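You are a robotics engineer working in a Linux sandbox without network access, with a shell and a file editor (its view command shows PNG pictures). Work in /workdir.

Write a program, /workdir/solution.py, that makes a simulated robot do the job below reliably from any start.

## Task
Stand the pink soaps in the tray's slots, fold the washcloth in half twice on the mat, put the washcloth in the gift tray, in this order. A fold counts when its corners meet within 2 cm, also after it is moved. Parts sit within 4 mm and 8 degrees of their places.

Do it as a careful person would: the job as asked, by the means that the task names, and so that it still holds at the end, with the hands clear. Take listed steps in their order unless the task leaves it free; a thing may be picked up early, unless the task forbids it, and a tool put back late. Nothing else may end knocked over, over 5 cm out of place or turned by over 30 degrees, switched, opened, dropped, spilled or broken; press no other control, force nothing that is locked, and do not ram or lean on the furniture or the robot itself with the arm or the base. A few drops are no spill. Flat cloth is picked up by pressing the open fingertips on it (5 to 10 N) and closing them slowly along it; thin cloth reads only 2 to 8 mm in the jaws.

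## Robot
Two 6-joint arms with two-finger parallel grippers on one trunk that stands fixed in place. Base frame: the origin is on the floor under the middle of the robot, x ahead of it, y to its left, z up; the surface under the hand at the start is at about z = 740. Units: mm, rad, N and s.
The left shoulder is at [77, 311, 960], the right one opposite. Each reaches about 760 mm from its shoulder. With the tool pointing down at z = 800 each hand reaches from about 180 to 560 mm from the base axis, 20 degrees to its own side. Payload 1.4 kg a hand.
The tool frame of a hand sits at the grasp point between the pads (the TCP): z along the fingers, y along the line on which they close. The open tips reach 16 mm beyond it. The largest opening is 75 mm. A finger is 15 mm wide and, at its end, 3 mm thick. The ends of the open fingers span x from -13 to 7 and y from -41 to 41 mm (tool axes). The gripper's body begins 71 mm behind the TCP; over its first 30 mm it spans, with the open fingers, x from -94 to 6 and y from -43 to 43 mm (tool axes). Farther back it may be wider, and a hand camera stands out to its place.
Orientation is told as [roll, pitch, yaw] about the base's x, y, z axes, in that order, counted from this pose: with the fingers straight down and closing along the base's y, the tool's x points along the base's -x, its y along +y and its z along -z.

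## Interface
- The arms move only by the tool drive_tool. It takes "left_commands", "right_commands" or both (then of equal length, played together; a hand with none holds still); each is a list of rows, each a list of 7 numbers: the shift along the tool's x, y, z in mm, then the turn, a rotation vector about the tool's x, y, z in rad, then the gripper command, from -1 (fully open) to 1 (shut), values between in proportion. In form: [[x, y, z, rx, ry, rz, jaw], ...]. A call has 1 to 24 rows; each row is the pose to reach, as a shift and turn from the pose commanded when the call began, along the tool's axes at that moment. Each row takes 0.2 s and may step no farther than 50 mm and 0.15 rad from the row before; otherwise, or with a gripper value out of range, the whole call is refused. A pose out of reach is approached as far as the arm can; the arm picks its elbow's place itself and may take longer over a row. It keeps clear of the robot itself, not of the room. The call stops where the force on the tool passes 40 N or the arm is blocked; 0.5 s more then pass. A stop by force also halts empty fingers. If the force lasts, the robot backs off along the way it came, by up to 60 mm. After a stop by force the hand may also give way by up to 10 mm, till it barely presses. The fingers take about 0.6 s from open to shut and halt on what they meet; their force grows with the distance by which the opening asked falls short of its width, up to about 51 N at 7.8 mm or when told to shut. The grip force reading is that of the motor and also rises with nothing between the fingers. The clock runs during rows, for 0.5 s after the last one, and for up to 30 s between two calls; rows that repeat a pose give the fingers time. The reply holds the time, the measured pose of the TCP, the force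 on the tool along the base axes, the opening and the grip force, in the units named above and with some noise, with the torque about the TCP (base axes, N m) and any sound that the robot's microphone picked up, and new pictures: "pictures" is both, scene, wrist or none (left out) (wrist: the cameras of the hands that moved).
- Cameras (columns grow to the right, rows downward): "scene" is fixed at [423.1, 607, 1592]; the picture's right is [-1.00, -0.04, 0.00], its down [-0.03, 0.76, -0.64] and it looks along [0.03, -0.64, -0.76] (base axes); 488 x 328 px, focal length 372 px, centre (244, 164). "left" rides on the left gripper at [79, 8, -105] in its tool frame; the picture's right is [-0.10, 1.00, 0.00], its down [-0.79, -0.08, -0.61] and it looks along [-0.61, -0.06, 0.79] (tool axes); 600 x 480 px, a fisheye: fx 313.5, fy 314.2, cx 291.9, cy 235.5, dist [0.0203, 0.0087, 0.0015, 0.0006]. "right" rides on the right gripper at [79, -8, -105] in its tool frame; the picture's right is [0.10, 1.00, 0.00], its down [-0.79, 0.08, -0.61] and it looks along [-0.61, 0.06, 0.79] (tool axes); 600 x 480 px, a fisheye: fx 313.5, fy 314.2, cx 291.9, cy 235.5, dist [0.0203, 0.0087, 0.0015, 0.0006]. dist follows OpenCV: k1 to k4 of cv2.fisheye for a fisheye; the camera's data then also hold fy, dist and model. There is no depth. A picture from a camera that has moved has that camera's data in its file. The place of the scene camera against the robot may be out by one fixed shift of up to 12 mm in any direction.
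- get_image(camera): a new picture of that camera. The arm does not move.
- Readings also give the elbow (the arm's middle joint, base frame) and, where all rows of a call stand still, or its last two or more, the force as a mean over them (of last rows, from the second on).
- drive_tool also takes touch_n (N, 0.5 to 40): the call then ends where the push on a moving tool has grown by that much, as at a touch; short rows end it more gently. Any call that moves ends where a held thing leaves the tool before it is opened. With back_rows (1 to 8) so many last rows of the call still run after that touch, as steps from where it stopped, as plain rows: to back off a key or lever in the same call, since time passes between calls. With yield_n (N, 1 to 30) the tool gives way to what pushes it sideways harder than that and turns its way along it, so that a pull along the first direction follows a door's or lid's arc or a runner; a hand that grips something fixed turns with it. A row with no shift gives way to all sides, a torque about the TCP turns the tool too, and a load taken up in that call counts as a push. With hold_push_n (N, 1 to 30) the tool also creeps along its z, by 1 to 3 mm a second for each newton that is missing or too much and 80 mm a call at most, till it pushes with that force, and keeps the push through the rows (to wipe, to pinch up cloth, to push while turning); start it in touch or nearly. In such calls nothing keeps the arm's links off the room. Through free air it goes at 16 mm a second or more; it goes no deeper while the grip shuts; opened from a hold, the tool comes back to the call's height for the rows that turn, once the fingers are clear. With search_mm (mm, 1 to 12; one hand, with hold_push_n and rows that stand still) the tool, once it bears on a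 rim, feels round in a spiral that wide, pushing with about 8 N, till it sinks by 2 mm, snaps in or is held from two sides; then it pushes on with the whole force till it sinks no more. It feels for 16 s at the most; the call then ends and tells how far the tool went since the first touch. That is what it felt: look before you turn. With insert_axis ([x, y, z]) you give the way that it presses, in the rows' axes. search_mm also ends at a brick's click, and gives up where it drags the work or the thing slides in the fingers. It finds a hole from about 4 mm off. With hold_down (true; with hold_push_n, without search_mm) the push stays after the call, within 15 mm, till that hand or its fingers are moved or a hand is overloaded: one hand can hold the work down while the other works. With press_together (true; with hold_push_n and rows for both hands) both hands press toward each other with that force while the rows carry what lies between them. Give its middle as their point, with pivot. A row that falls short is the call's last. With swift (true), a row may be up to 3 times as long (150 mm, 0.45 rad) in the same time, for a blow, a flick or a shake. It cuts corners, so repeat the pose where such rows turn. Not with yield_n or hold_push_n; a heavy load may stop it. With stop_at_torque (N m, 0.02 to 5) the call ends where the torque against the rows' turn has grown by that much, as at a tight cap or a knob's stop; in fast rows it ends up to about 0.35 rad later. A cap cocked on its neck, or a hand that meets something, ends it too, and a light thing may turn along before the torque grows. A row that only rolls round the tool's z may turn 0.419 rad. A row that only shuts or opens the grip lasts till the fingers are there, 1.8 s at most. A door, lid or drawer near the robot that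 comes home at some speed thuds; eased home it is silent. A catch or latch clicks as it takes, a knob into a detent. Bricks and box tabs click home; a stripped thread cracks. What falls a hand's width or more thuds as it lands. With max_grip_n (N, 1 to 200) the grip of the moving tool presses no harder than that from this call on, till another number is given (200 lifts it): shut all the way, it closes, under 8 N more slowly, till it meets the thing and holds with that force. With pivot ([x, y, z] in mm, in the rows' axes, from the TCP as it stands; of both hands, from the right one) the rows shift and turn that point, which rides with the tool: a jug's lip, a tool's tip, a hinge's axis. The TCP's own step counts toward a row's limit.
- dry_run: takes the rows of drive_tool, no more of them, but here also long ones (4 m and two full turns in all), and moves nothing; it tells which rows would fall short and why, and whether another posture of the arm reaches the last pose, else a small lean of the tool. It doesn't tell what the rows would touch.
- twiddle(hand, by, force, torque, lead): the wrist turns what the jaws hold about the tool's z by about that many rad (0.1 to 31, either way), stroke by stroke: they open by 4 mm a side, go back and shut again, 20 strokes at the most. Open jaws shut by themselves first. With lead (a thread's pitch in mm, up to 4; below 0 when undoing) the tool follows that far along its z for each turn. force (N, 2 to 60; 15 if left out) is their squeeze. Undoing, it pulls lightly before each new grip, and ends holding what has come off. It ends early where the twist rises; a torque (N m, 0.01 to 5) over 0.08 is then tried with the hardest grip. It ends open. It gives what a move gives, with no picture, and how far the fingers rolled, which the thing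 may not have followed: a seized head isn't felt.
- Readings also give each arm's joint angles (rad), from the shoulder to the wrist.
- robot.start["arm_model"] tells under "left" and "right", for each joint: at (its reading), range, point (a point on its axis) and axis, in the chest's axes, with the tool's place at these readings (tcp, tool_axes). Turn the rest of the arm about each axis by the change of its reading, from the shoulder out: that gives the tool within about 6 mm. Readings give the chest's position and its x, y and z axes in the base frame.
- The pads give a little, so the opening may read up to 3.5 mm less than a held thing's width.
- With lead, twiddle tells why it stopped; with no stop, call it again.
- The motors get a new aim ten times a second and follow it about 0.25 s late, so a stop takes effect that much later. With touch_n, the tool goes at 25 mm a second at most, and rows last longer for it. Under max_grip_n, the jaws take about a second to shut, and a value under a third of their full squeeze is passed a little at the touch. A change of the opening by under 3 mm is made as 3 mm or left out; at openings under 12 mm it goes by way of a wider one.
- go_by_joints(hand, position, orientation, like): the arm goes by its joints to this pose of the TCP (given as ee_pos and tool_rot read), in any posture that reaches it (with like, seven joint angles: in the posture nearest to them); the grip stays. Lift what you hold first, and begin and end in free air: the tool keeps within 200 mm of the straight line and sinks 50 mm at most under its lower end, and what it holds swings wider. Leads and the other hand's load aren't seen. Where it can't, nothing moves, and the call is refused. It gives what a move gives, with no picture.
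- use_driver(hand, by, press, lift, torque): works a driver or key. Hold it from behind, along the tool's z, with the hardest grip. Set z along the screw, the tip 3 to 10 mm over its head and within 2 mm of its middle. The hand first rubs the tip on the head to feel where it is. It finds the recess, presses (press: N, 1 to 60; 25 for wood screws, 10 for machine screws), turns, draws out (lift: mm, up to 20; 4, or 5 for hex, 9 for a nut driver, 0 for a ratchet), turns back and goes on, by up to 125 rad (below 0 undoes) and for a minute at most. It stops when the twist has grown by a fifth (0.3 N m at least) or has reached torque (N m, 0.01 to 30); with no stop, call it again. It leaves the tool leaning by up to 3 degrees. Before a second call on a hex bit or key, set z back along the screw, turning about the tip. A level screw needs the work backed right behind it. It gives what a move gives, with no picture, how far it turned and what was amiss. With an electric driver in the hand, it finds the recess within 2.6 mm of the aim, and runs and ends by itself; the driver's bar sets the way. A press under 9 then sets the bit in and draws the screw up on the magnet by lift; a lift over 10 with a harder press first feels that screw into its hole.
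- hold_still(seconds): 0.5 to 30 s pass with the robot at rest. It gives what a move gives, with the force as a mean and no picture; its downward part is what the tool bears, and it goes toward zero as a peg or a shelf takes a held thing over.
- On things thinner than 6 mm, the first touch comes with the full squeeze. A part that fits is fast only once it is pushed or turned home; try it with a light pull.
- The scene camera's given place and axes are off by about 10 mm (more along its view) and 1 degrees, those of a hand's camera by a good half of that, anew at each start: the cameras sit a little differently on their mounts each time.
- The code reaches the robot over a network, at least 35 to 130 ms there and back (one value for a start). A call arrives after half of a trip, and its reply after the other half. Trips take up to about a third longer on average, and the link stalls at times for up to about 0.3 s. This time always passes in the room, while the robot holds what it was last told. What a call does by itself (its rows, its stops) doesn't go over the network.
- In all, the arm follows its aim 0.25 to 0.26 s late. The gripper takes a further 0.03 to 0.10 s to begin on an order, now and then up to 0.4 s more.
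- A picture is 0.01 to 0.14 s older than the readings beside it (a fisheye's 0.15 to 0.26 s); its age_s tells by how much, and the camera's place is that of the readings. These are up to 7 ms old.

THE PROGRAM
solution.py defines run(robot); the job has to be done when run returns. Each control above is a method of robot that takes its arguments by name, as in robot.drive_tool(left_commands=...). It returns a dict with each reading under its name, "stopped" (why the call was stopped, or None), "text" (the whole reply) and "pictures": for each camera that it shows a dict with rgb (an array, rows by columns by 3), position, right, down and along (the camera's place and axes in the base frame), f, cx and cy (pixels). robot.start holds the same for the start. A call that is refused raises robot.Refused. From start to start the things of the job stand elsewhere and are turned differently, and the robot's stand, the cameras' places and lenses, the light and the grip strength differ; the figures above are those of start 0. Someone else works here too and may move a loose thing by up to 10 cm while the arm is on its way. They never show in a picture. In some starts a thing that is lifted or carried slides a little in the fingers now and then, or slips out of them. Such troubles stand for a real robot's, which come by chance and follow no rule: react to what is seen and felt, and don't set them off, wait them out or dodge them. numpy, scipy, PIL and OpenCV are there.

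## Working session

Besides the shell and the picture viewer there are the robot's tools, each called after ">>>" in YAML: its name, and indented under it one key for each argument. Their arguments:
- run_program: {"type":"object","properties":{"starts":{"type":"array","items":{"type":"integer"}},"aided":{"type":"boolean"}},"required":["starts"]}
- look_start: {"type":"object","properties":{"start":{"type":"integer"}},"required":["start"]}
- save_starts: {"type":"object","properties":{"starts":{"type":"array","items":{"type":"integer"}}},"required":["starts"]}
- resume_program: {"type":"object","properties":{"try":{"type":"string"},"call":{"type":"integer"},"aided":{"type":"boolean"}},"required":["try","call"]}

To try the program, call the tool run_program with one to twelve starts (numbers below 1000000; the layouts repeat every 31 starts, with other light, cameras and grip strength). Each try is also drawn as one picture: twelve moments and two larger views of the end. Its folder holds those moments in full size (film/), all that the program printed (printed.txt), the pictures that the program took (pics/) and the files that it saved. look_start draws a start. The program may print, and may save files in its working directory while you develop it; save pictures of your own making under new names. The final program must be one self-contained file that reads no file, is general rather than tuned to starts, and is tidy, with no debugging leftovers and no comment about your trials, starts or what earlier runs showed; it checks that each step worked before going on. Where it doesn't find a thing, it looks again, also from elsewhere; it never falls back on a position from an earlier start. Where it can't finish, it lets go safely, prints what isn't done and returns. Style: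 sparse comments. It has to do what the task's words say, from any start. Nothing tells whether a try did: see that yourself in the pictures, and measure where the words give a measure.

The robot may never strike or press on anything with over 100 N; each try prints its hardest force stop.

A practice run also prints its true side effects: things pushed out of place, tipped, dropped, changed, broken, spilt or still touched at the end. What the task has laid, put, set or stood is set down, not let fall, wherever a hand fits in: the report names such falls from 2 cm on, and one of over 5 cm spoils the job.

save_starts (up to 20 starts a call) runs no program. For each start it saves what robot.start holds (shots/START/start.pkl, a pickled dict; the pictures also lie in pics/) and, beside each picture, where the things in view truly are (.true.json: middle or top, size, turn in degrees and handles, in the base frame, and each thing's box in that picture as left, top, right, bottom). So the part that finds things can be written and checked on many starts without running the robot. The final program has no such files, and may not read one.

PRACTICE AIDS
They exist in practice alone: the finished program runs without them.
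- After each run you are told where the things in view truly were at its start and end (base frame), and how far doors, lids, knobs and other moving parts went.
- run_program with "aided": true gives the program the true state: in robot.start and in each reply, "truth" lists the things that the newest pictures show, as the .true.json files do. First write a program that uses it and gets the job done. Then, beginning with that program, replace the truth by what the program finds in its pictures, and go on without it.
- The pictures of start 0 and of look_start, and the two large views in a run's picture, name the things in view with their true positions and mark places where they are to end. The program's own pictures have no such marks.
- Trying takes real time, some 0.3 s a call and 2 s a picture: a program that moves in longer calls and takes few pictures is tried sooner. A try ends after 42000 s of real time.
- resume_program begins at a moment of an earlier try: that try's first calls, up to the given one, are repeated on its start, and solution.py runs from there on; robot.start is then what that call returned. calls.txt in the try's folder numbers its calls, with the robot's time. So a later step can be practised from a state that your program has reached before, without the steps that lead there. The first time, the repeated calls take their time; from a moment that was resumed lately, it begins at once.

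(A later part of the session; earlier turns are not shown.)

```bash
cd /workdir; cat src/a_geometry.py; cat src/b_vision.py
```

```text
"""Stand the soaps in the tray, spread the washcloth, fold it twice and lay it in the tray.

Lengths are in mm and angles in rad; a pose is a pair (position, rotation matrix) in the base frame.
"""
import contextlib
import copy
import functools
import itertools

import cv2
import numpy as np
from scipy import ndimage

TABLE_Z = 740.0
MAT_Z = 742.0
MAT_HALF = 170.0
# The bench in the mat's frame: its front edge, and the walls behind it and on its right.
BENCH_FRONT, BENCH_BACK, BENCH_RIGHT = -190.0, 510.0, -470.0
TRAY_HALF = np.array([130.0, 104.0])
TRAY_HEIGHT = 30.0
TRAY_FLOOR = 5.0
TRAY_WALL = 6.0
SLOT_X = 94.0
SLOT_YS = (-75.0, -25.0, 25.0, 75.0)
SLOT_HALF = np.array([28.0, 13.0])
BED_X, BED_HALF = -34.0, np.array([90.0, 98.0])
SOAP_HALF = np.array([27.0, 12.0, 27.0])
SOAP_ROUNDING = 2.0
FINGER_REACH = 16.0
FULL_OPENING = 75.0

UP = np.array([0.0, 0.0, 1.0])
TOOL_DOWN = np.diag([-1.0, 1.0, -1.0])


class Trouble(Exception):
    """A step could not be done."""


class Surprise(Trouble):
    """Things are not as they were thought to be."""


# ---------------------------------------------------------------- geometry

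def rot(vector):
    return cv2.Rodrigues(np.asarray(vector, float))[0]


def rotvec(R):
    return cv2.Rodrigues(np.ascontiguousarray(R, float))[0].ravel()


def rot_about(axis, angle):
    R = np.zeros(np.shape(angle) + (3, 3))
    i, j = (axis + 1) % 3, (axis + 2) % 3
    R[..., axis, axis] = 1
    R[..., i, i] = R[..., j, j] = np.cos(angle)
    R[..., i, j], R[..., j, i] = -np.sin(angle), np.sin(angle)
    return R


def rot_x(angle):
    return rot_about(0, angle)


def rot_y(angle):
    return rot_about(1, angle)


def rot_z(angle):
    return rot_about(2, angle)


def turned(R, v):
    return (R @ np.asarray(v, float)[..., None])[..., 0]


def norm(v):
    return np.linalg.norm(v, axis=-1)


def unit(v):
    v = np.asarray(v, float)
    return v / np.maximum(norm(v), 1e-9)[..., None]


def wrap(a, period=2 * np.pi):
    return (a + period / 2) % period - period / 2


def heading(v):
    return np.arctan2(v[..., 1], v[..., 0])


def at_height(p, z):
    return np.array([p[0], p[1], z], float)


def hand_turn(yaw, lean=0.0):
    """Fingers down, turned by yaw, their tips swung by lean away from the camera's side."""
    return rot_z(yaw) @ rot_y(-lean) @ TOOL_DOWN


def compose(a, b):
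    return a[0] + turned(a[1], b[0]), a[1] @ b[1]


def inverse(a):
    back = np.swapaxes(a[1], -1, -2)
    return -turned(back, a[0]), back


def shifted(pose, by):
    return pose[0] + by, pose[1]


def blend(a, b, t):
    return a[0] + t * (b[0] - a[0]), rot(t * rotvec(b[1] @ a[1].T)) @ a[1]


def to_world(pose, points):
    return np.asarray(points, float) @ pose[1].T + pose[0]


def to_local(pose, points):
    return (np.asarray(points, float) - pose[0]) @ pose[1]


def carried(poses, points):
    """The points at each of many poses."""
    return points @ np.swapaxes(poses[1], -1, -2) + poses[0][..., None, :]


class Box:
    def __init__(self, pose, half):
        self.pose, self.half = pose, np.asarray(half, float)

    def gap(self, points):
        beyond = np.abs(to_local(self.pose, points)) - self.half
        return norm(np.maximum(beyond, 0)) + np.minimum(beyond.max(-1), 0)

    def corners(self):
        return to_world(self.pose, np.array(list(itertools.product((-1, 1), repeat=3))) * self.half)


def twist(axis, through, about):
    return np.r_[np.cross(axis, about - through), axis]


def frame_twists(pose, about):
    """How a point and its axes move with shifts and turns along the axes of pose."""
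    return [np.r_[a, 0, 0, 0] for a in pose[1].T] + [twist(a, pose[0], about) for a in pose[1].T]


# ---------------------------------------------------------------- arm kinematics

SIDE = {"left": 1, "right": -1}
JOINT_LOW = np.array([-2.583, -1.535, 0.40, -1.535, 0.035, -2.059])
JOINT_HIGH = np.array([3.019, 2.059, 3.054, 1.535, 3.106, 2.059])
UPPER_ARM, FOREARM, WRIST_LINK = 264.0, np.array([245.0, 0.0, 60.0]), 74.0
WRIST_TO_TCP = np.array([44.0, 0.0, 166.3])
FLANGE = np.array([[0.0, 0.0, 1.0], [0.0, 1.0, 0.0], [-1.0, 0.0, 0.0]])


def arm_base(side):
    return np.array([60.0, 300.0 * side, 960.0])


def chain(side, q):
    """The tool's pose, a point on each joint's axis, and the axes; for one set of joint angles or many."""
    q = np.moveaxis(q, -1, 0)
    R = rot_z(-side * q[0])
    axes = [-side * R[..., 2]] + [R[..., 1]] * 3
    points = [arm_base(side) + reach * R[..., 0] for reach in (0, 20)]
    for angle, link in zip((q[1], q[2] - np.pi / 2, q[3]), (UPPER_ARM * UP, FOREARM, [WRIST_LINK, 0, 0])):
        R = R @ rot_y(angle)
        points.append(points[-1] + R @ link)
    axes.append(side * R[..., 2])
    R = R @ rot_z(side * (q[4] - np.pi / 2))
    axes.append(-side * R[..., 0])
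    R = R @ rot_x(-side * q[5]) @ FLANGE
    return (points[-1] + R @ WRIST_TO_TCP, R), np.stack(points + points[-1:], -2), np.stack(axes, -2)


def solve_joints(side, pose):
    """Elbow-up joint angles for one pose or many, regardless of their limits; the arm points at what is too far for it."""
    wrist = pose[0] - pose[1] @ WRIST_TO_TCP - arm_base(side)
    azimuth = heading(wrist)
    M = rot_z(-azimuth) @ pose[1] @ FLANGE.T
    pitch = np.arctan2(-M[..., 2, 0], M[..., 0, 0])
    r = norm(wrist[..., :2]) - 20 - WRIST_LINK * np.cos(pitch)
    z = wrist[..., 2] + WRIST_LINK * np.sin(pitch)
    fore = norm(FOREARM)
    cosine = (r * r + z * z - UPPER_ARM ** 2 - fore ** 2) / (2 * UPPER_ARM * fore)
    bend = np.arccos(np.clip(cosine, -1, 0.996))
    q2 = np.arctan2(r, z) - np.arctan2(fore * np.sin(bend), UPPER_ARM + fore * np.cos(bend))
    q3 = bend + np.arctan2(FOREARM[2], FOREARM[0])
    return np.stack([-side * azimuth, q2, q3, pitch - q2 - q3 + np.pi / 2,
                     np.pi / 2 + side * np.arcsin(np.clip(M[..., 1, 0], -1, 1)),
                     -side * np.arctan2(-M[..., 1, 2], M[..., 1, 1])], -1)


def joint_margin(q):
    return np.minimum(q - JOINT_LOW, JOINT_HIGH - q).min(-1)

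# ---------------------------------------------------------------- pictures

def sample(image, pixels):
    pixels = np.asarray(pixels, np.float32)
    shape = pixels.shape[:-1]
    out = cv2.remap(image, pixels.reshape(-1, shape[-1], 2), None, cv2.INTER_LINEAR,
                    borderMode=cv2.BORDER_CONSTANT, borderValue=0)
    return out.reshape(shape + image.shape[2:])


def disc(radius):
    return cv2.getStructuringElement(cv2.MORPH_ELLIPSE, (2 * int(radius) + 1,) * 2)


def ramp(x, low, high):
    return np.clip((x - low) / (high - low), 0, 1).astype(np.float32)


def given_pose(picture):
    axes = np.array([picture["right"], picture["down"], picture["along"]], float).T
    return np.array(picture["position"], float), rot(rotvec(axes))


class Grid:
    """A level raster over the table, indexed by x and then y."""

    def __init__(self, centre, half, step):
        self.step = step
        self.origin = np.asarray(centre[:2], float) - half
        self.shape = tuple(np.round(2 * np.broadcast_to(half, 2) / step).astype(int) + 1)
        self.xy = self.origin + step * np.moveaxis(np.indices(self.shape), 0, -1)

    def points(self, z):
        return np.dstack([self.xy, np.broadcast_to(float(z), self.shape)])

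    def place(self, index):
        return self.origin + self.step * np.asarray(index, float)

    def read(self, image, points):
        index = (np.asarray(points)[..., :2] - self.origin) / self.step
        return sample(image.astype(np.float32), np.atleast_2d(index[..., ::-1])).reshape(index.shape[:-1])

    def box(self, pose, half):
        local = to_local(pose, self.points(pose[0][2]))
        return (np.abs(local[..., :2]) <= half[:2]).all(-1)


class Heap:
    """Something shapeless that covers the marked cells of a grid up to a height."""

    def __init__(self, grid, mask, top):
        self.grid, self.mask, self.top = grid, mask, top
        self.distance = ndimage.distance_transform_edt(~mask) * grid.step if mask.any() else np.full(grid.shape, 1e3)

    def gap(self, points):
        index = np.clip(np.round((points[..., :2] - self.grid.origin) / self.grid.step).astype(int), 0, np.array(self.grid.shape) - 1)
        beside, above = self.distance[index[..., 0], index[..., 1]], points[..., 2] - self.top
        return np.where(beside > 0, np.hypot(beside, np.maximum(above, 0)), above)


class View:
    """A picture with its camera's pose. red and blue are log colour ratios against green, zero on the table."""

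    def __init__(self, picture, pose, white=None, hidden=None):
        self.pose = pose
        self.focal = np.array([picture["f"], picture.get("fy", picture["f"])], float)
        self.centre = np.array([picture["cx"], picture["cy"]], float)
        self.dist = picture.get("dist")
        rgb = picture["rgb"].astype(np.float32)
        smooth = np.log(cv2.GaussianBlur(rgb, (0, 0), 0.8) + 2)
        chroma = smooth[..., [0, 2]] - smooth[..., 1:2]
        self.rgb = cv2.GaussianBlur(rgb, (0, 0), 0.5)
        self.grey = self.rgb.mean(2)
        self.level = np.percentile(self.grey, 85)
        self.white = self.table_colour(chroma) if white is None else white
        self.red, self.blue = np.moveaxis((chroma - self.white).astype(np.float32), 2, 0)
        self.open = np.float32(ndimage.binary_fill_holes(self.grey > 0.06 * self.level) & (True if hidden is None else ~hidden))
        self.lit = ramp(self.grey, 0.1 * self.level, 0.2 * self.level)

    def unmasked(self):
        view = copy.copy(self)
        view.open = np.ones_like(self.open)
        return view

    def table_colour(self, chroma):
        pixels = self.project(Grid((500, -50), np.array([250, 450]), 8).points(TABLE_Z))
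        grey, colour = sample(self.grey, pixels).ravel(), sample(chroma, pixels).reshape(-1, 2)
        plain = (grey > 5) & (colour[:, 1] > -0.35) & (colour[:, 0] - colour[:, 1] < 0.45)
        return np.median(colour[plain & (grey >= np.percentile(grey[plain], 60))], axis=0)

    def bend(self, angle):
        k, s = self.dist, angle * angle
        return 1 + s * (k[0] + s * (k[1] + s * (k[2] + s * k[3])))

    def project(self, points):
        X = to_local(self.pose, points)
        if self.dist is None:
            return X[..., :2] / np.maximum(X[..., 2:], 1e-3) * self.focal + self.centre
        radius = norm(X[..., :2]) + 1e-9
        angle = np.arctan2(radius, X[..., 2])
        return X[..., :2] * (angle * self.bend(angle) / radius)[..., None] * self.focal + self.centre

    def rays(self, pixels):
        m = (np.asarray(pixels, float) - self.centre) / self.focal
        radius = norm(m) + 1e-9
        angle = np.arctan(radius)
        if self.dist is not None:
            for _ in range(8):
                angle = radius / self.bend(angle)
        local = np.concatenate([m * (np.sin(angle) / radius)[..., None], np.cos(angle)[..., None]], -1)
        return local @ self.pose[1].T

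    def on_plane(self, pixels, z):
        rays = self.rays(pixels)
        return self.pose[0] + rays * ((z - self.pose[0][2]) / np.minimum(rays[..., 2], -1e-3))[..., None]

    def look_up(self, image, points):
        return sample(image, self.project(points))

    def sees(self, points):
        return self.look_up(self.open, points) > 0.9

    def wood(self):
        hue = -self.blue / np.maximum(self.red, 0.02)
        return ramp(self.red, 0.1, 0.16) * ramp(hue, 0.8, 1.1) * ramp(-hue, -2.7, -2.3) * self.lit

    def yellow(self):
        """Wood in the cloth's shadow looks yellow too, but is redder than the most of what does."""
        rough = ramp(-self.blue, 0.22, 0.34) * ramp(-self.blue - 2.4 * self.red, -0.04, 0.04) * self.lit
        tint = self.red + 0.13 * self.blue
        return rough * ramp(np.median(np.r_[tint[rough > 0.9], 0.06]) - tint, -0.095, -0.055)

    def green(self):
        return ramp(-self.red, 0.14, 0.22) * self.lit

    def pink(self):
        return ramp(self.red + 0.8 * self.blue, 0.05, 0.13) * ramp(self.red, 0.08, 0.14) * self.lit

    def pinkness(self):
        return np.maximum(self.red + 0.8 * self.blue, 0) * self.lit

    def plain(self):
        return ramp(-np.abs(self.red + 0.02), -0.13, -0.08) * ramp(-np.abs(self.blue), -0.18, -0.12) * self.lit


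# ---------------------------------------------------------------- fitting outlines

def outline(corners, step, inset=2.0):
    """Points along a closed outline, and its direction at each."""
    points, directions = [], []
    for a, b in zip(corners, np.roll(corners, -1, axis=0)):
        length = norm(b - a)
        along = np.linspace(inset, length - inset, max(int(length / step), 2))
        points.append(a + along[:, None] * (b - a) / length)
        directions.append(np.tile((b - a) / length, (len(along), 1)))
    return np.vstack(points), np.vstack(directions)


def level_outline(centre, half, step):
    """Points round a level rectangle, with the direction along it and the one out of it."""
    corners = np.array([[1, -1, 0], [1, 1, 0], [-1, 1, 0], [-1, -1, 0]]) * [half[0], half[1], 0] + centre
    points, along = outline(corners.astype(float), step, 2.5)
    return points, along, np.cross(along, UP)


def mat_model(eye):
    points, along, out = level_outline([0, 0, 0], [MAT_HALF] * 2, 6)
    points[((eye - points) * out).sum(1) > 0, 2] -= 1.5
    return [(points, along, out, is_mat_edge)]


def tray_model(eye, filled=()):
    points, along, out = level_outline([0, 0, TRAY_HEIGHT], TRAY_HALF, 5)
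    points[((eye - points) * out).sum(1) > 0, 2] = 0
    slots = [(*level_outline([SLOT_X, y, TRAY_HEIGHT], SLOT_HALF, 3), is_slot_edge) for i, y in enumerate(SLOT_YS) if i not in filled]
    return [(points, along, out, is_tray_edge)] + slots


def soap_model(eye):
    """The rounded edges between a face that is turned to the eye and one that is not."""
    edges = []
    for axis, a, b in itertools.product(range(3), (-1, 1), (-1, 1)):
        first, second, direction = np.roll(np.eye(3), -axis - 1, axis=0)
        middle = (a * first + b * second) * (SOAP_HALF - SOAP_ROUNDING)
        if (a * first @ (eye - middle) > 0) != (b * second @ (eye - middle) > 0):
            out = unit(np.cross(direction, eye - middle))
            out *= np.sign(out @ (a * first + b * second))
            span = np.arange(3 - SOAP_HALF[axis], SOAP_HALF[axis] - 2.9, 0.75 if axis == 1 else 1.2)[:, None]
            test = is_soap_end if axis == 1 and middle[2] > 0 else is_soap_edge
            edges.append((middle + SOAP_ROUNDING * out + span * direction, 0 * span + direction, 0 * span + out, test))
    return edges


def soap_top_model(eye):
    """The edges of a soap that show when it stands in a slot."""
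    return [(points[high], along[high], out[high], test) for points, along, out, test in soap_model(eye) if (high := points[:, 2] > 3).any()]


def is_mat_edge(inside, outside):
    ratio = np.log((outside.grey + 1e-3) / (inside.grey + 1e-3))
    return ((ratio > 0.2) & (ratio < 1.2) & (inside.grey > 0.12) & (np.abs(inside.red + 0.06) < 0.07) & (inside.red < outside.red - 0.015)
< truncated lines 408-430 >
...nside, outside):
    pink_inside, pink_outside = (side.red + 0.8 * side.blue for side in (inside, outside))
    pink = (pink_inside > 0.07) & (inside.grey > 0.15) & (pink_outside < np.maximum(0.06, 0.4 * pink_inside))
    return (pink & (outside.soap < 0.5)) | ((inside.soap > 0.3) & is_soap_end(inside, outside))


class Shades:
    def __init__(self, values):
        self.grey, self.red, self.blue, self.soap = np.moveaxis(values, -1, 0)


def soap_mask(view, distance):
    """The soaps with their pale stripes filled in, as seen from that far."""
    radius = np.clip(5.5 * view.focal[0] / distance, 2, 16)
    return cv2.morphologyEx(view.pink(), cv2.MORPH_CLOSE, disc(radius))


def trace_edges(view, layers, points, along, out, test, reach):
    """For each model point: the outward normal in the picture, the edge's offset along it, whether one was found."""
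    pixels = view.project(points)
    tangent = unit(view.project(points + 0.5 * along) - pixels)
    normal = tangent[:, ::-1] * [1, -1]
    normal *= np.sign(((view.project(points + 0.5 * out) - pixels) * normal).sum(1))[:, None]
    line = pixels[:, None] + np.arange(-reach - 4, reach + 5)[None, :, None] * normal[:, None]
    profile = [sum(sample(layer, line + s * tangent[:, None]) for s in (-1.2, 0, 1.2)) / 3 for layer in layers]
    colour, shades, clear = profile
    slope = norm(colour[:, 4:-2] - colour[:, 2:-4])
    before, here, after = slope[:, :-2], slope[:, 1:-1], slope[:, 2:]
    good = (here >= before) & (here > after) & (here > 0.3 * norm(colour[:, 7:-1] - colour[:, 1:-7]))
    good &= test(Shades(shades[:, 1:-7]), Shades(shades[:, 7:-1])) & (np.minimum(clear[:, 1:-7], clear[:, 7:-1]) > 0.99)
    offsets = np.arange(-reach, reach + 1)
    merit = good * here * np.exp(-(offsets / reach) ** 2)
    best = (np.arange(len(points)), merit.argmax(1))
    a, b, c = before[best], here[best], after[best]
    offset = offsets[best[1]] + np.clip(0.5 * (a - c) / np.minimum(a - 2 * b + c, -1e-9), -0.5, 0.5)
    return normal, offset, merit[best] > 0, clear[:, reach + 4] > 0.99


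class Fit:
    """A model laid onto the edges in some views. The guess is trusted within sigmas along the given axes."""

    def __init__(self, views, model, guess, sigmas, reaches, axes=np.eye(3)):
        self.pose = guess
        turn = np.kron(np.eye(2), axes)
        prior = turn @ np.diag(np.asarray(sigmas, float) ** -2) @ turn.T
        layers = []
        for view in views:
            soap = soap_mask(view, norm(view.pose[0] - guess[0])) if model is soap_model else 0 * view.grey
            layers.append((view.rgb, np.dstack([view.grey / view.level, view.red, view.blue, soap]).astype(np.float32), view.open))
        for reach in reaches:
            rows, offsets = self.measure(views, layers, model, reach)
            drift = np.r_[self.pose[0] - guess[0], rotvec(self.pose[1] @ guess[1].T)]
            step = np.zeros(6)
            for scale in (reach, reach / 2, reach / 4, reach / 6, reach / 8):
                weights = 1 / (1 + ((offsets - rows @ step) / max(scale, 0.5)) ** 2) / max(reach / 3, 1) ** 2
                self.information = rows.T @ (rows * weights[:, None])
                step = np.linalg.solve(self.information + prior, rows.T @ (weights * offsets) - prior @ drift)
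            self.pose = self.pose[0] + step[:3], rot(step[3:]) @ self.pose[1]
        self.support = int((np.abs(offsets - rows @ step) < 1.0).sum())
        self.spread = np.sqrt(np.diag(np.linalg.inv(self.information + prior)))

    def measure(self, views, layers, model, reach):
        rows, offsets, self.in_sight = [], [], 0
        self.marks = []  #dev
        for view, layer in zip(views, layers):
            for points, along, out, test in model(to_local(self.pose, view.pose[0])):
                points, along, out = to_world(self.pose, points), along @ self.pose[1].T, out @ self.pose[1].T
                normal, offset, found, in_sight = trace_edges(view, layer, points, along, out, test, reach)
                pixels = view.project(points)
                slope = np.stack([((view.project(points + 0.1 * e) - pixels) * normal).sum(1) for e in np.eye(3)], 1) / 0.1
                rows.append(np.hstack([slope, np.cross(points - self.pose[0], slope)])[found])
                offsets.append(offset[found])
                self.in_sight += int(in_sight.sum())
                self.marks.append((view, pixels, pixels + offset[:, None] * normal, found))  #dev
        return np.vstack(rows), np.concatenate(offsets)


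# ---------------------------------------------------------------- finding things

WORK_AREA = ((470, -130), np.array([400, 640]))


def match_shape(grid, images, template, radius, turns):
    """The best score at each cell, and the turn that gives it. template(x, y) gives one weight map per image."""
    span = np.arange(-int(radius / grid.step), int(radius / grid.step) + 1) * grid.step
    X, Y = np.meshgrid(span, span, indexing="ij")
    best, best_turn = np.full(grid.shape, -np.inf), np.zeros(grid.shape)
    for turn in turns:
        c, s = np.cos(turn), np.sin(turn)
        weights = template(c * X + s * Y, c * Y - s * X)
        score = sum(cv2.filter2D(image.astype(np.float32), -1, weight.astype(np.float32), borderType=cv2.BORDER_CONSTANT)
                    for image, weight in zip(images, weights))
        best_turn[score > best] = turn
        best = np.maximum(best, score)
    return best, best_turn


def share(region):
    return region / max(region.sum(), 1)


def box_distance(x, y, half):
    return np.maximum(np.abs(x) - half[0], np.abs(y) - half[1])


def peaks(grid, score, turn, z, count, apart):
    score = score.copy()
    for _ in range(count):
        index = np.unravel_index(score.argmax(), score.shape)
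        yield score[index], (at_height(grid.place(index), z), rot_z(turn[index]))
        score[norm(grid.xy - grid.place(index)) < apart] = -np.inf


def find_mat(view):
    """The mat's fit in one view, its x axis leading away from the robot; None if it doesn't show."""
    grid = Grid(*WORK_AREA, 6)
    points = grid.points(MAT_Z)
    plain = view.look_up(view.plain() * view.open, points)
    shade = np.log(np.maximum(view.look_up(view.grey, points), 1) / view.level)
    teal = plain * ramp(-view.look_up(cv2.blur(view.red, (5, 5)), points), 0.015, 0.04) * ramp(shade, -1.6, -1.3)
    bright = plain * ramp(shade, -0.65, -0.3)

    def template(x, y):
        d = box_distance(x, y, [MAT_HALF] * 2)
        inner, outer = share((d < 0) & (d > -20)), share((d > 0) & (d < 20))
        return inner - outer, outer - inner, 2 * share(d < 0)

    score, turn = match_shape(grid, [teal, bright, view.look_up(view.yellow(), points)], template, 275, np.arange(0, np.pi / 2, 0.05))
    fits = []
    for _, (centre, R) in peaks(grid, score, turn, MAT_Z, 3, 50):
        guess = centre, rot_z(heading(centre) + wrap(heading(R[:, 0]) - heading(centre), np.pi / 2))
        scale = view.focal[0] / norm(view.pose[0] - centre)
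        reaches = [max(int(r * scale), 3) for r in (40, 28, 18, 10, 6, 3, 3)]
        fits.append(Fit([view], mat_model, guess, [30, 30, 25, 0.07, 0.07, 0.1], reaches))
    fit = max(fits, key=lambda f: f.support)
    return fit if fit.support >= 70 else None


def find_tray(views, before=None, filled=()):
    """The tray's fit in some views; None if it doesn't show. Filled slots hide which way round it is, so it keeps that."""
    grid = Grid(*WORK_AREA, 5)
    woods, darks, seen = [], [], []
    for view in views:
        wood, top = view.wood(), grid.points(TABLE_Z + TRAY_HEIGHT)
        covered = view.look_up(np.maximum(1 - view.lit * view.open, view.pink()), top)
        seen.append(view.look_up(np.ones_like(wood), top) * (1 - covered))
        woods.append(np.minimum(view.look_up(wood, top), view.look_up(np.maximum(wood, 1 - view.lit), grid.points(TABLE_Z + 3))))
        shade = np.log(view.look_up(view.grey, top) + 2)
        darks.append(ramp(cv2.morphologyEx(shade, cv2.MORPH_BLACKHAT, disc(4)), 0.1, 0.4) * view.look_up(np.maximum(wood, 1 - view.lit), top))
    total = np.maximum(sum(seen), 1)
    wood = sum(s * (2 * w - 1) for s, w in zip(seen, woods)) / total
    dark = sum(s * d for s, d in zip(seen, darks)) / total

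    def template(x, y):
        d = box_distance(x, y, TRAY_HALF)
        slots = np.any([box_distance(x - SLOT_X, y - slot, SLOT_HALF) < 0 for slot in SLOT_YS], axis=0)
        return share(d < 0) - 0.7 * share((d > 0) & (d < 25)), share(slots) - share((d < 0) & (x > 55) & ~slots)

    score, turn = match_shape(grid, [wood, dark], template, 200, np.arange(0, 2 * np.pi, 0.07))
    guesses = [compose(pose, (np.zeros(3), rot_z(flip))) for _, pose in peaks(grid, score, turn, TABLE_Z, 2, 80) for flip in (0, np.pi)]
    guesses = [guess for guess in guesses if not filled or guess[1][:, 0] @ before[1][:, 0] >= 0]
    model = functools.partial(tray_model, filled=filled)
    fit = max((Fit(views, model, guess, [15, 15, 3, 0.015, 0.015, 0.1], (8, 5, 4, 3, 3)) for guess in guesses), key=lambda f: f.support)
    return fit if fit.support >= max(100, 0.3 * fit.in_sight) else None


def hull(views, masks, points, least=1.5):
    """For each point, the share of the views that see it in which it lies on the mask."""
    seen = sum(view.look_up(view.open, points) for view in views)
    return sum(view.look_up(mask * view.open, points) for view, mask in zip(views, masks)) / np.maximum(seen, least)


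def without_holes(mask):
    filled = np.zeros(mask.shape, np.float32)
    for contour in cv2.findContours(cv2.morphologyEx(np.uint8(mask > 0.5), cv2.MORPH_CLOSE, disc(12)), cv2.RETR_EXTERNAL, cv2.CHAIN_APPROX_SIMPLE)[0]:
        cv2.fillConvexPoly(filled, cv2.convexHull(contour), 1)
    return filled


def find_heap(views, masks, top):
    grid = Grid(*WORK_AREA, 5)
    mask = (hull(views, masks, grid.points(TABLE_Z + 18), 1) > 0.6).astype(np.uint8)
    return Heap(grid, cv2.morphologyEx(mask, cv2.MORPH_OPEN, disc(2)) > 0, top)


def soap_cover(views, soap):
    """The share of a soap's body that shows as soap in the views."""
    points = to_world(soap, np.array(list(itertools.product((-0.8, -0.3, 0.3, 0.8), repeat=3))) * SOAP_HALF)[None]
    return hull(views, [soap_mask(view, norm(view.pose[0] - soap[0])) for view in views], points, 0.5).mean()


def fit_resting_soap(views, guess, slack, reaches):
    """The fit of a soap that stands or lies level; None unless the views bear it out."""
    fit = Fit(views, soap_model, guess, [slack, slack, 0.4, 0.002, 0.002, slack / 40], reaches)
    snap_fit('soap', fit, 70)  #dev
    fit.cover = soap_cover(views, fit.pose)
    return fit if fit.support >= max(25, 0.2 * fit.in_sight) and fit.cover > 0.7 else None


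class Pattern:
    """The stripes on a soap as one view shows them, by which it is followed in later ones."""

    def __init__(self, view, soap):
        faces = []
        for axis, sign in itertools.product(range(3), (-1, 1)):
            spans = [[sign * half] if i == axis else np.arange(-2 - half, half + 2.1) for i, half in enumerate(SOAP_HALF)]
            faces += [[*point, *sign * np.eye(3)[axis]] for point in itertools.product(*spans)]
        self.points, self.normals = np.hsplit(np.array(faces), 2)
        self.shades = view.look_up(view.pinkness(), to_world(soap, self.points))
        self.known = self.facing(view, soap) & view.sees(to_world(soap, self.points))

    def facing(self, view, soap):
        return (unit(to_local(soap, view.pose[0]) - self.points) * self.normals).sum(1) > 0.3

    def follow(self, view, guess, axes, turns=True):
        """The soap's pose, sought by shifts along some axes and turns about the second of them."""
        use = self.known & self.facing(view, guess)
        image, shades = view.pinkness(), unit(self.shades[use] - self.shades[use].mean())

        def poses(moves):
            return guess[0] + moves[..., :3] @ axes.T, axes @ rot_y(moves[..., 3] * turns / 50) @ axes.T @ guess[1]

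        def misses(moves):
            seen = view.look_up(image, carried(poses(moves), self.points[use]))
            return np.c_[unit(seen - seen.mean(1, keepdims=True)) - shades, 0.01 * moves]

        moves = np.array(list(itertools.product(np.arange(-15, 16, 1.5), [0], np.arange(-15, 19, 1.5), [0])))
        move = moves[norm(misses(moves)).argmin()]
        for _ in range(20):
            miss = misses(move + 0.25 * np.vstack([np.zeros(4), np.eye(4), -np.eye(4)]))
            move = move - np.clip(np.linalg.lstsq(2 * (miss[1:5] - miss[5:]).T, miss[0], rcond=None)[0], -1, 1)
        note('  pattern', diff(poses(move), guess), 1 - miss[0] @ miss[0] / 2, use.sum())  #dev
        return poses(move)


def find_soaps(views):
    """The poses of the soaps that stand or lie on the bench."""
    grid = Grid(*WORK_AREA, 3)
    masks = [soap_mask(view, 1.15 * (view.pose[0][2] - TABLE_Z)) for view in views]
    low, middle, high = (hull(views, masks, grid.points(z)) ** 2 for z in (748, 760, 786))
    guesses = []
    for tilt, half, images in ((0, SOAP_HALF[:2], (low + middle + high) / 3), (np.pi / 2, SOAP_HALF[::2], (low + middle - high) / 2)):
        def template(x, y):
            d = box_distance(x, y, half)
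            return [share(d < 0) - 0.7 * share((d > 0) & (d < 9))]

        score, turn = match_shape(grid, [images], template, 50, np.arange(0, np.pi, 0.1))
        for value, (centre, R) in peaks(grid, score, turn, TABLE_Z + (12.5 if tilt else 27.5), 8, 26):
            if value > 0.25:
                guesses.append((centre, R @ rot_x(tilt)))
    fits = filter(None, (fit_resting_soap(views, guess, 6, (8, 6, 4, 3, 3)) for guess in guesses))
    soaps = []
    for fit in sorted(fits, key=lambda f: -f.support):
        inside = Box(fit.pose, 0.6 * SOAP_HALF).corners()
        if all(Box(soap, SOAP_HALF).gap(np.vstack([inside, fit.pose[0]])).min() > 0 for soap in soaps):
            soaps.append(fit.pose)
            note('  soap', fit.pose[0], np.degrees(heading(fit.pose[1][:, 0])), abs(fit.pose[1][2, 1]) < 0.7, fit.support, fit.in_sight, fit.cover)  #dev
    return soaps


def fingertips(greys):
    """The pixels of the two open fingertips and the mask of the gripper, from pictures at various poses."""
    grey = np.percentile(greys, 80, axis=0).astype(np.float32)
    local = cv2.GaussianBlur(cv2.dilate(grey, disc(45)), (0, 0), 10)
    dark = cv2.morphologyEx((grey < 0.5 * np.minimum(local, np.percentile(grey, 70))).astype(np.uint8), cv2.MORPH_OPEN, disc(1))
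    labels, _ = ndimage.label(dark)
    height, width = grey.shape
    gripper = labels == np.bincount(labels[-60:, width // 3:2 * width // 3].ravel())[1:].argmax() + 1
    tips = []
    for first, last in ((width // 5, width // 2), (width // 2, 4 * width // 5)):
        top = np.nonzero(gripper[:, first:last].any(1))[0][0]
        rows, columns = np.nonzero(gripper[top:top + 4, first:last])
        tips.append([first + columns.mean(), top + rows.mean()])
    return np.array(tips), gripper
```

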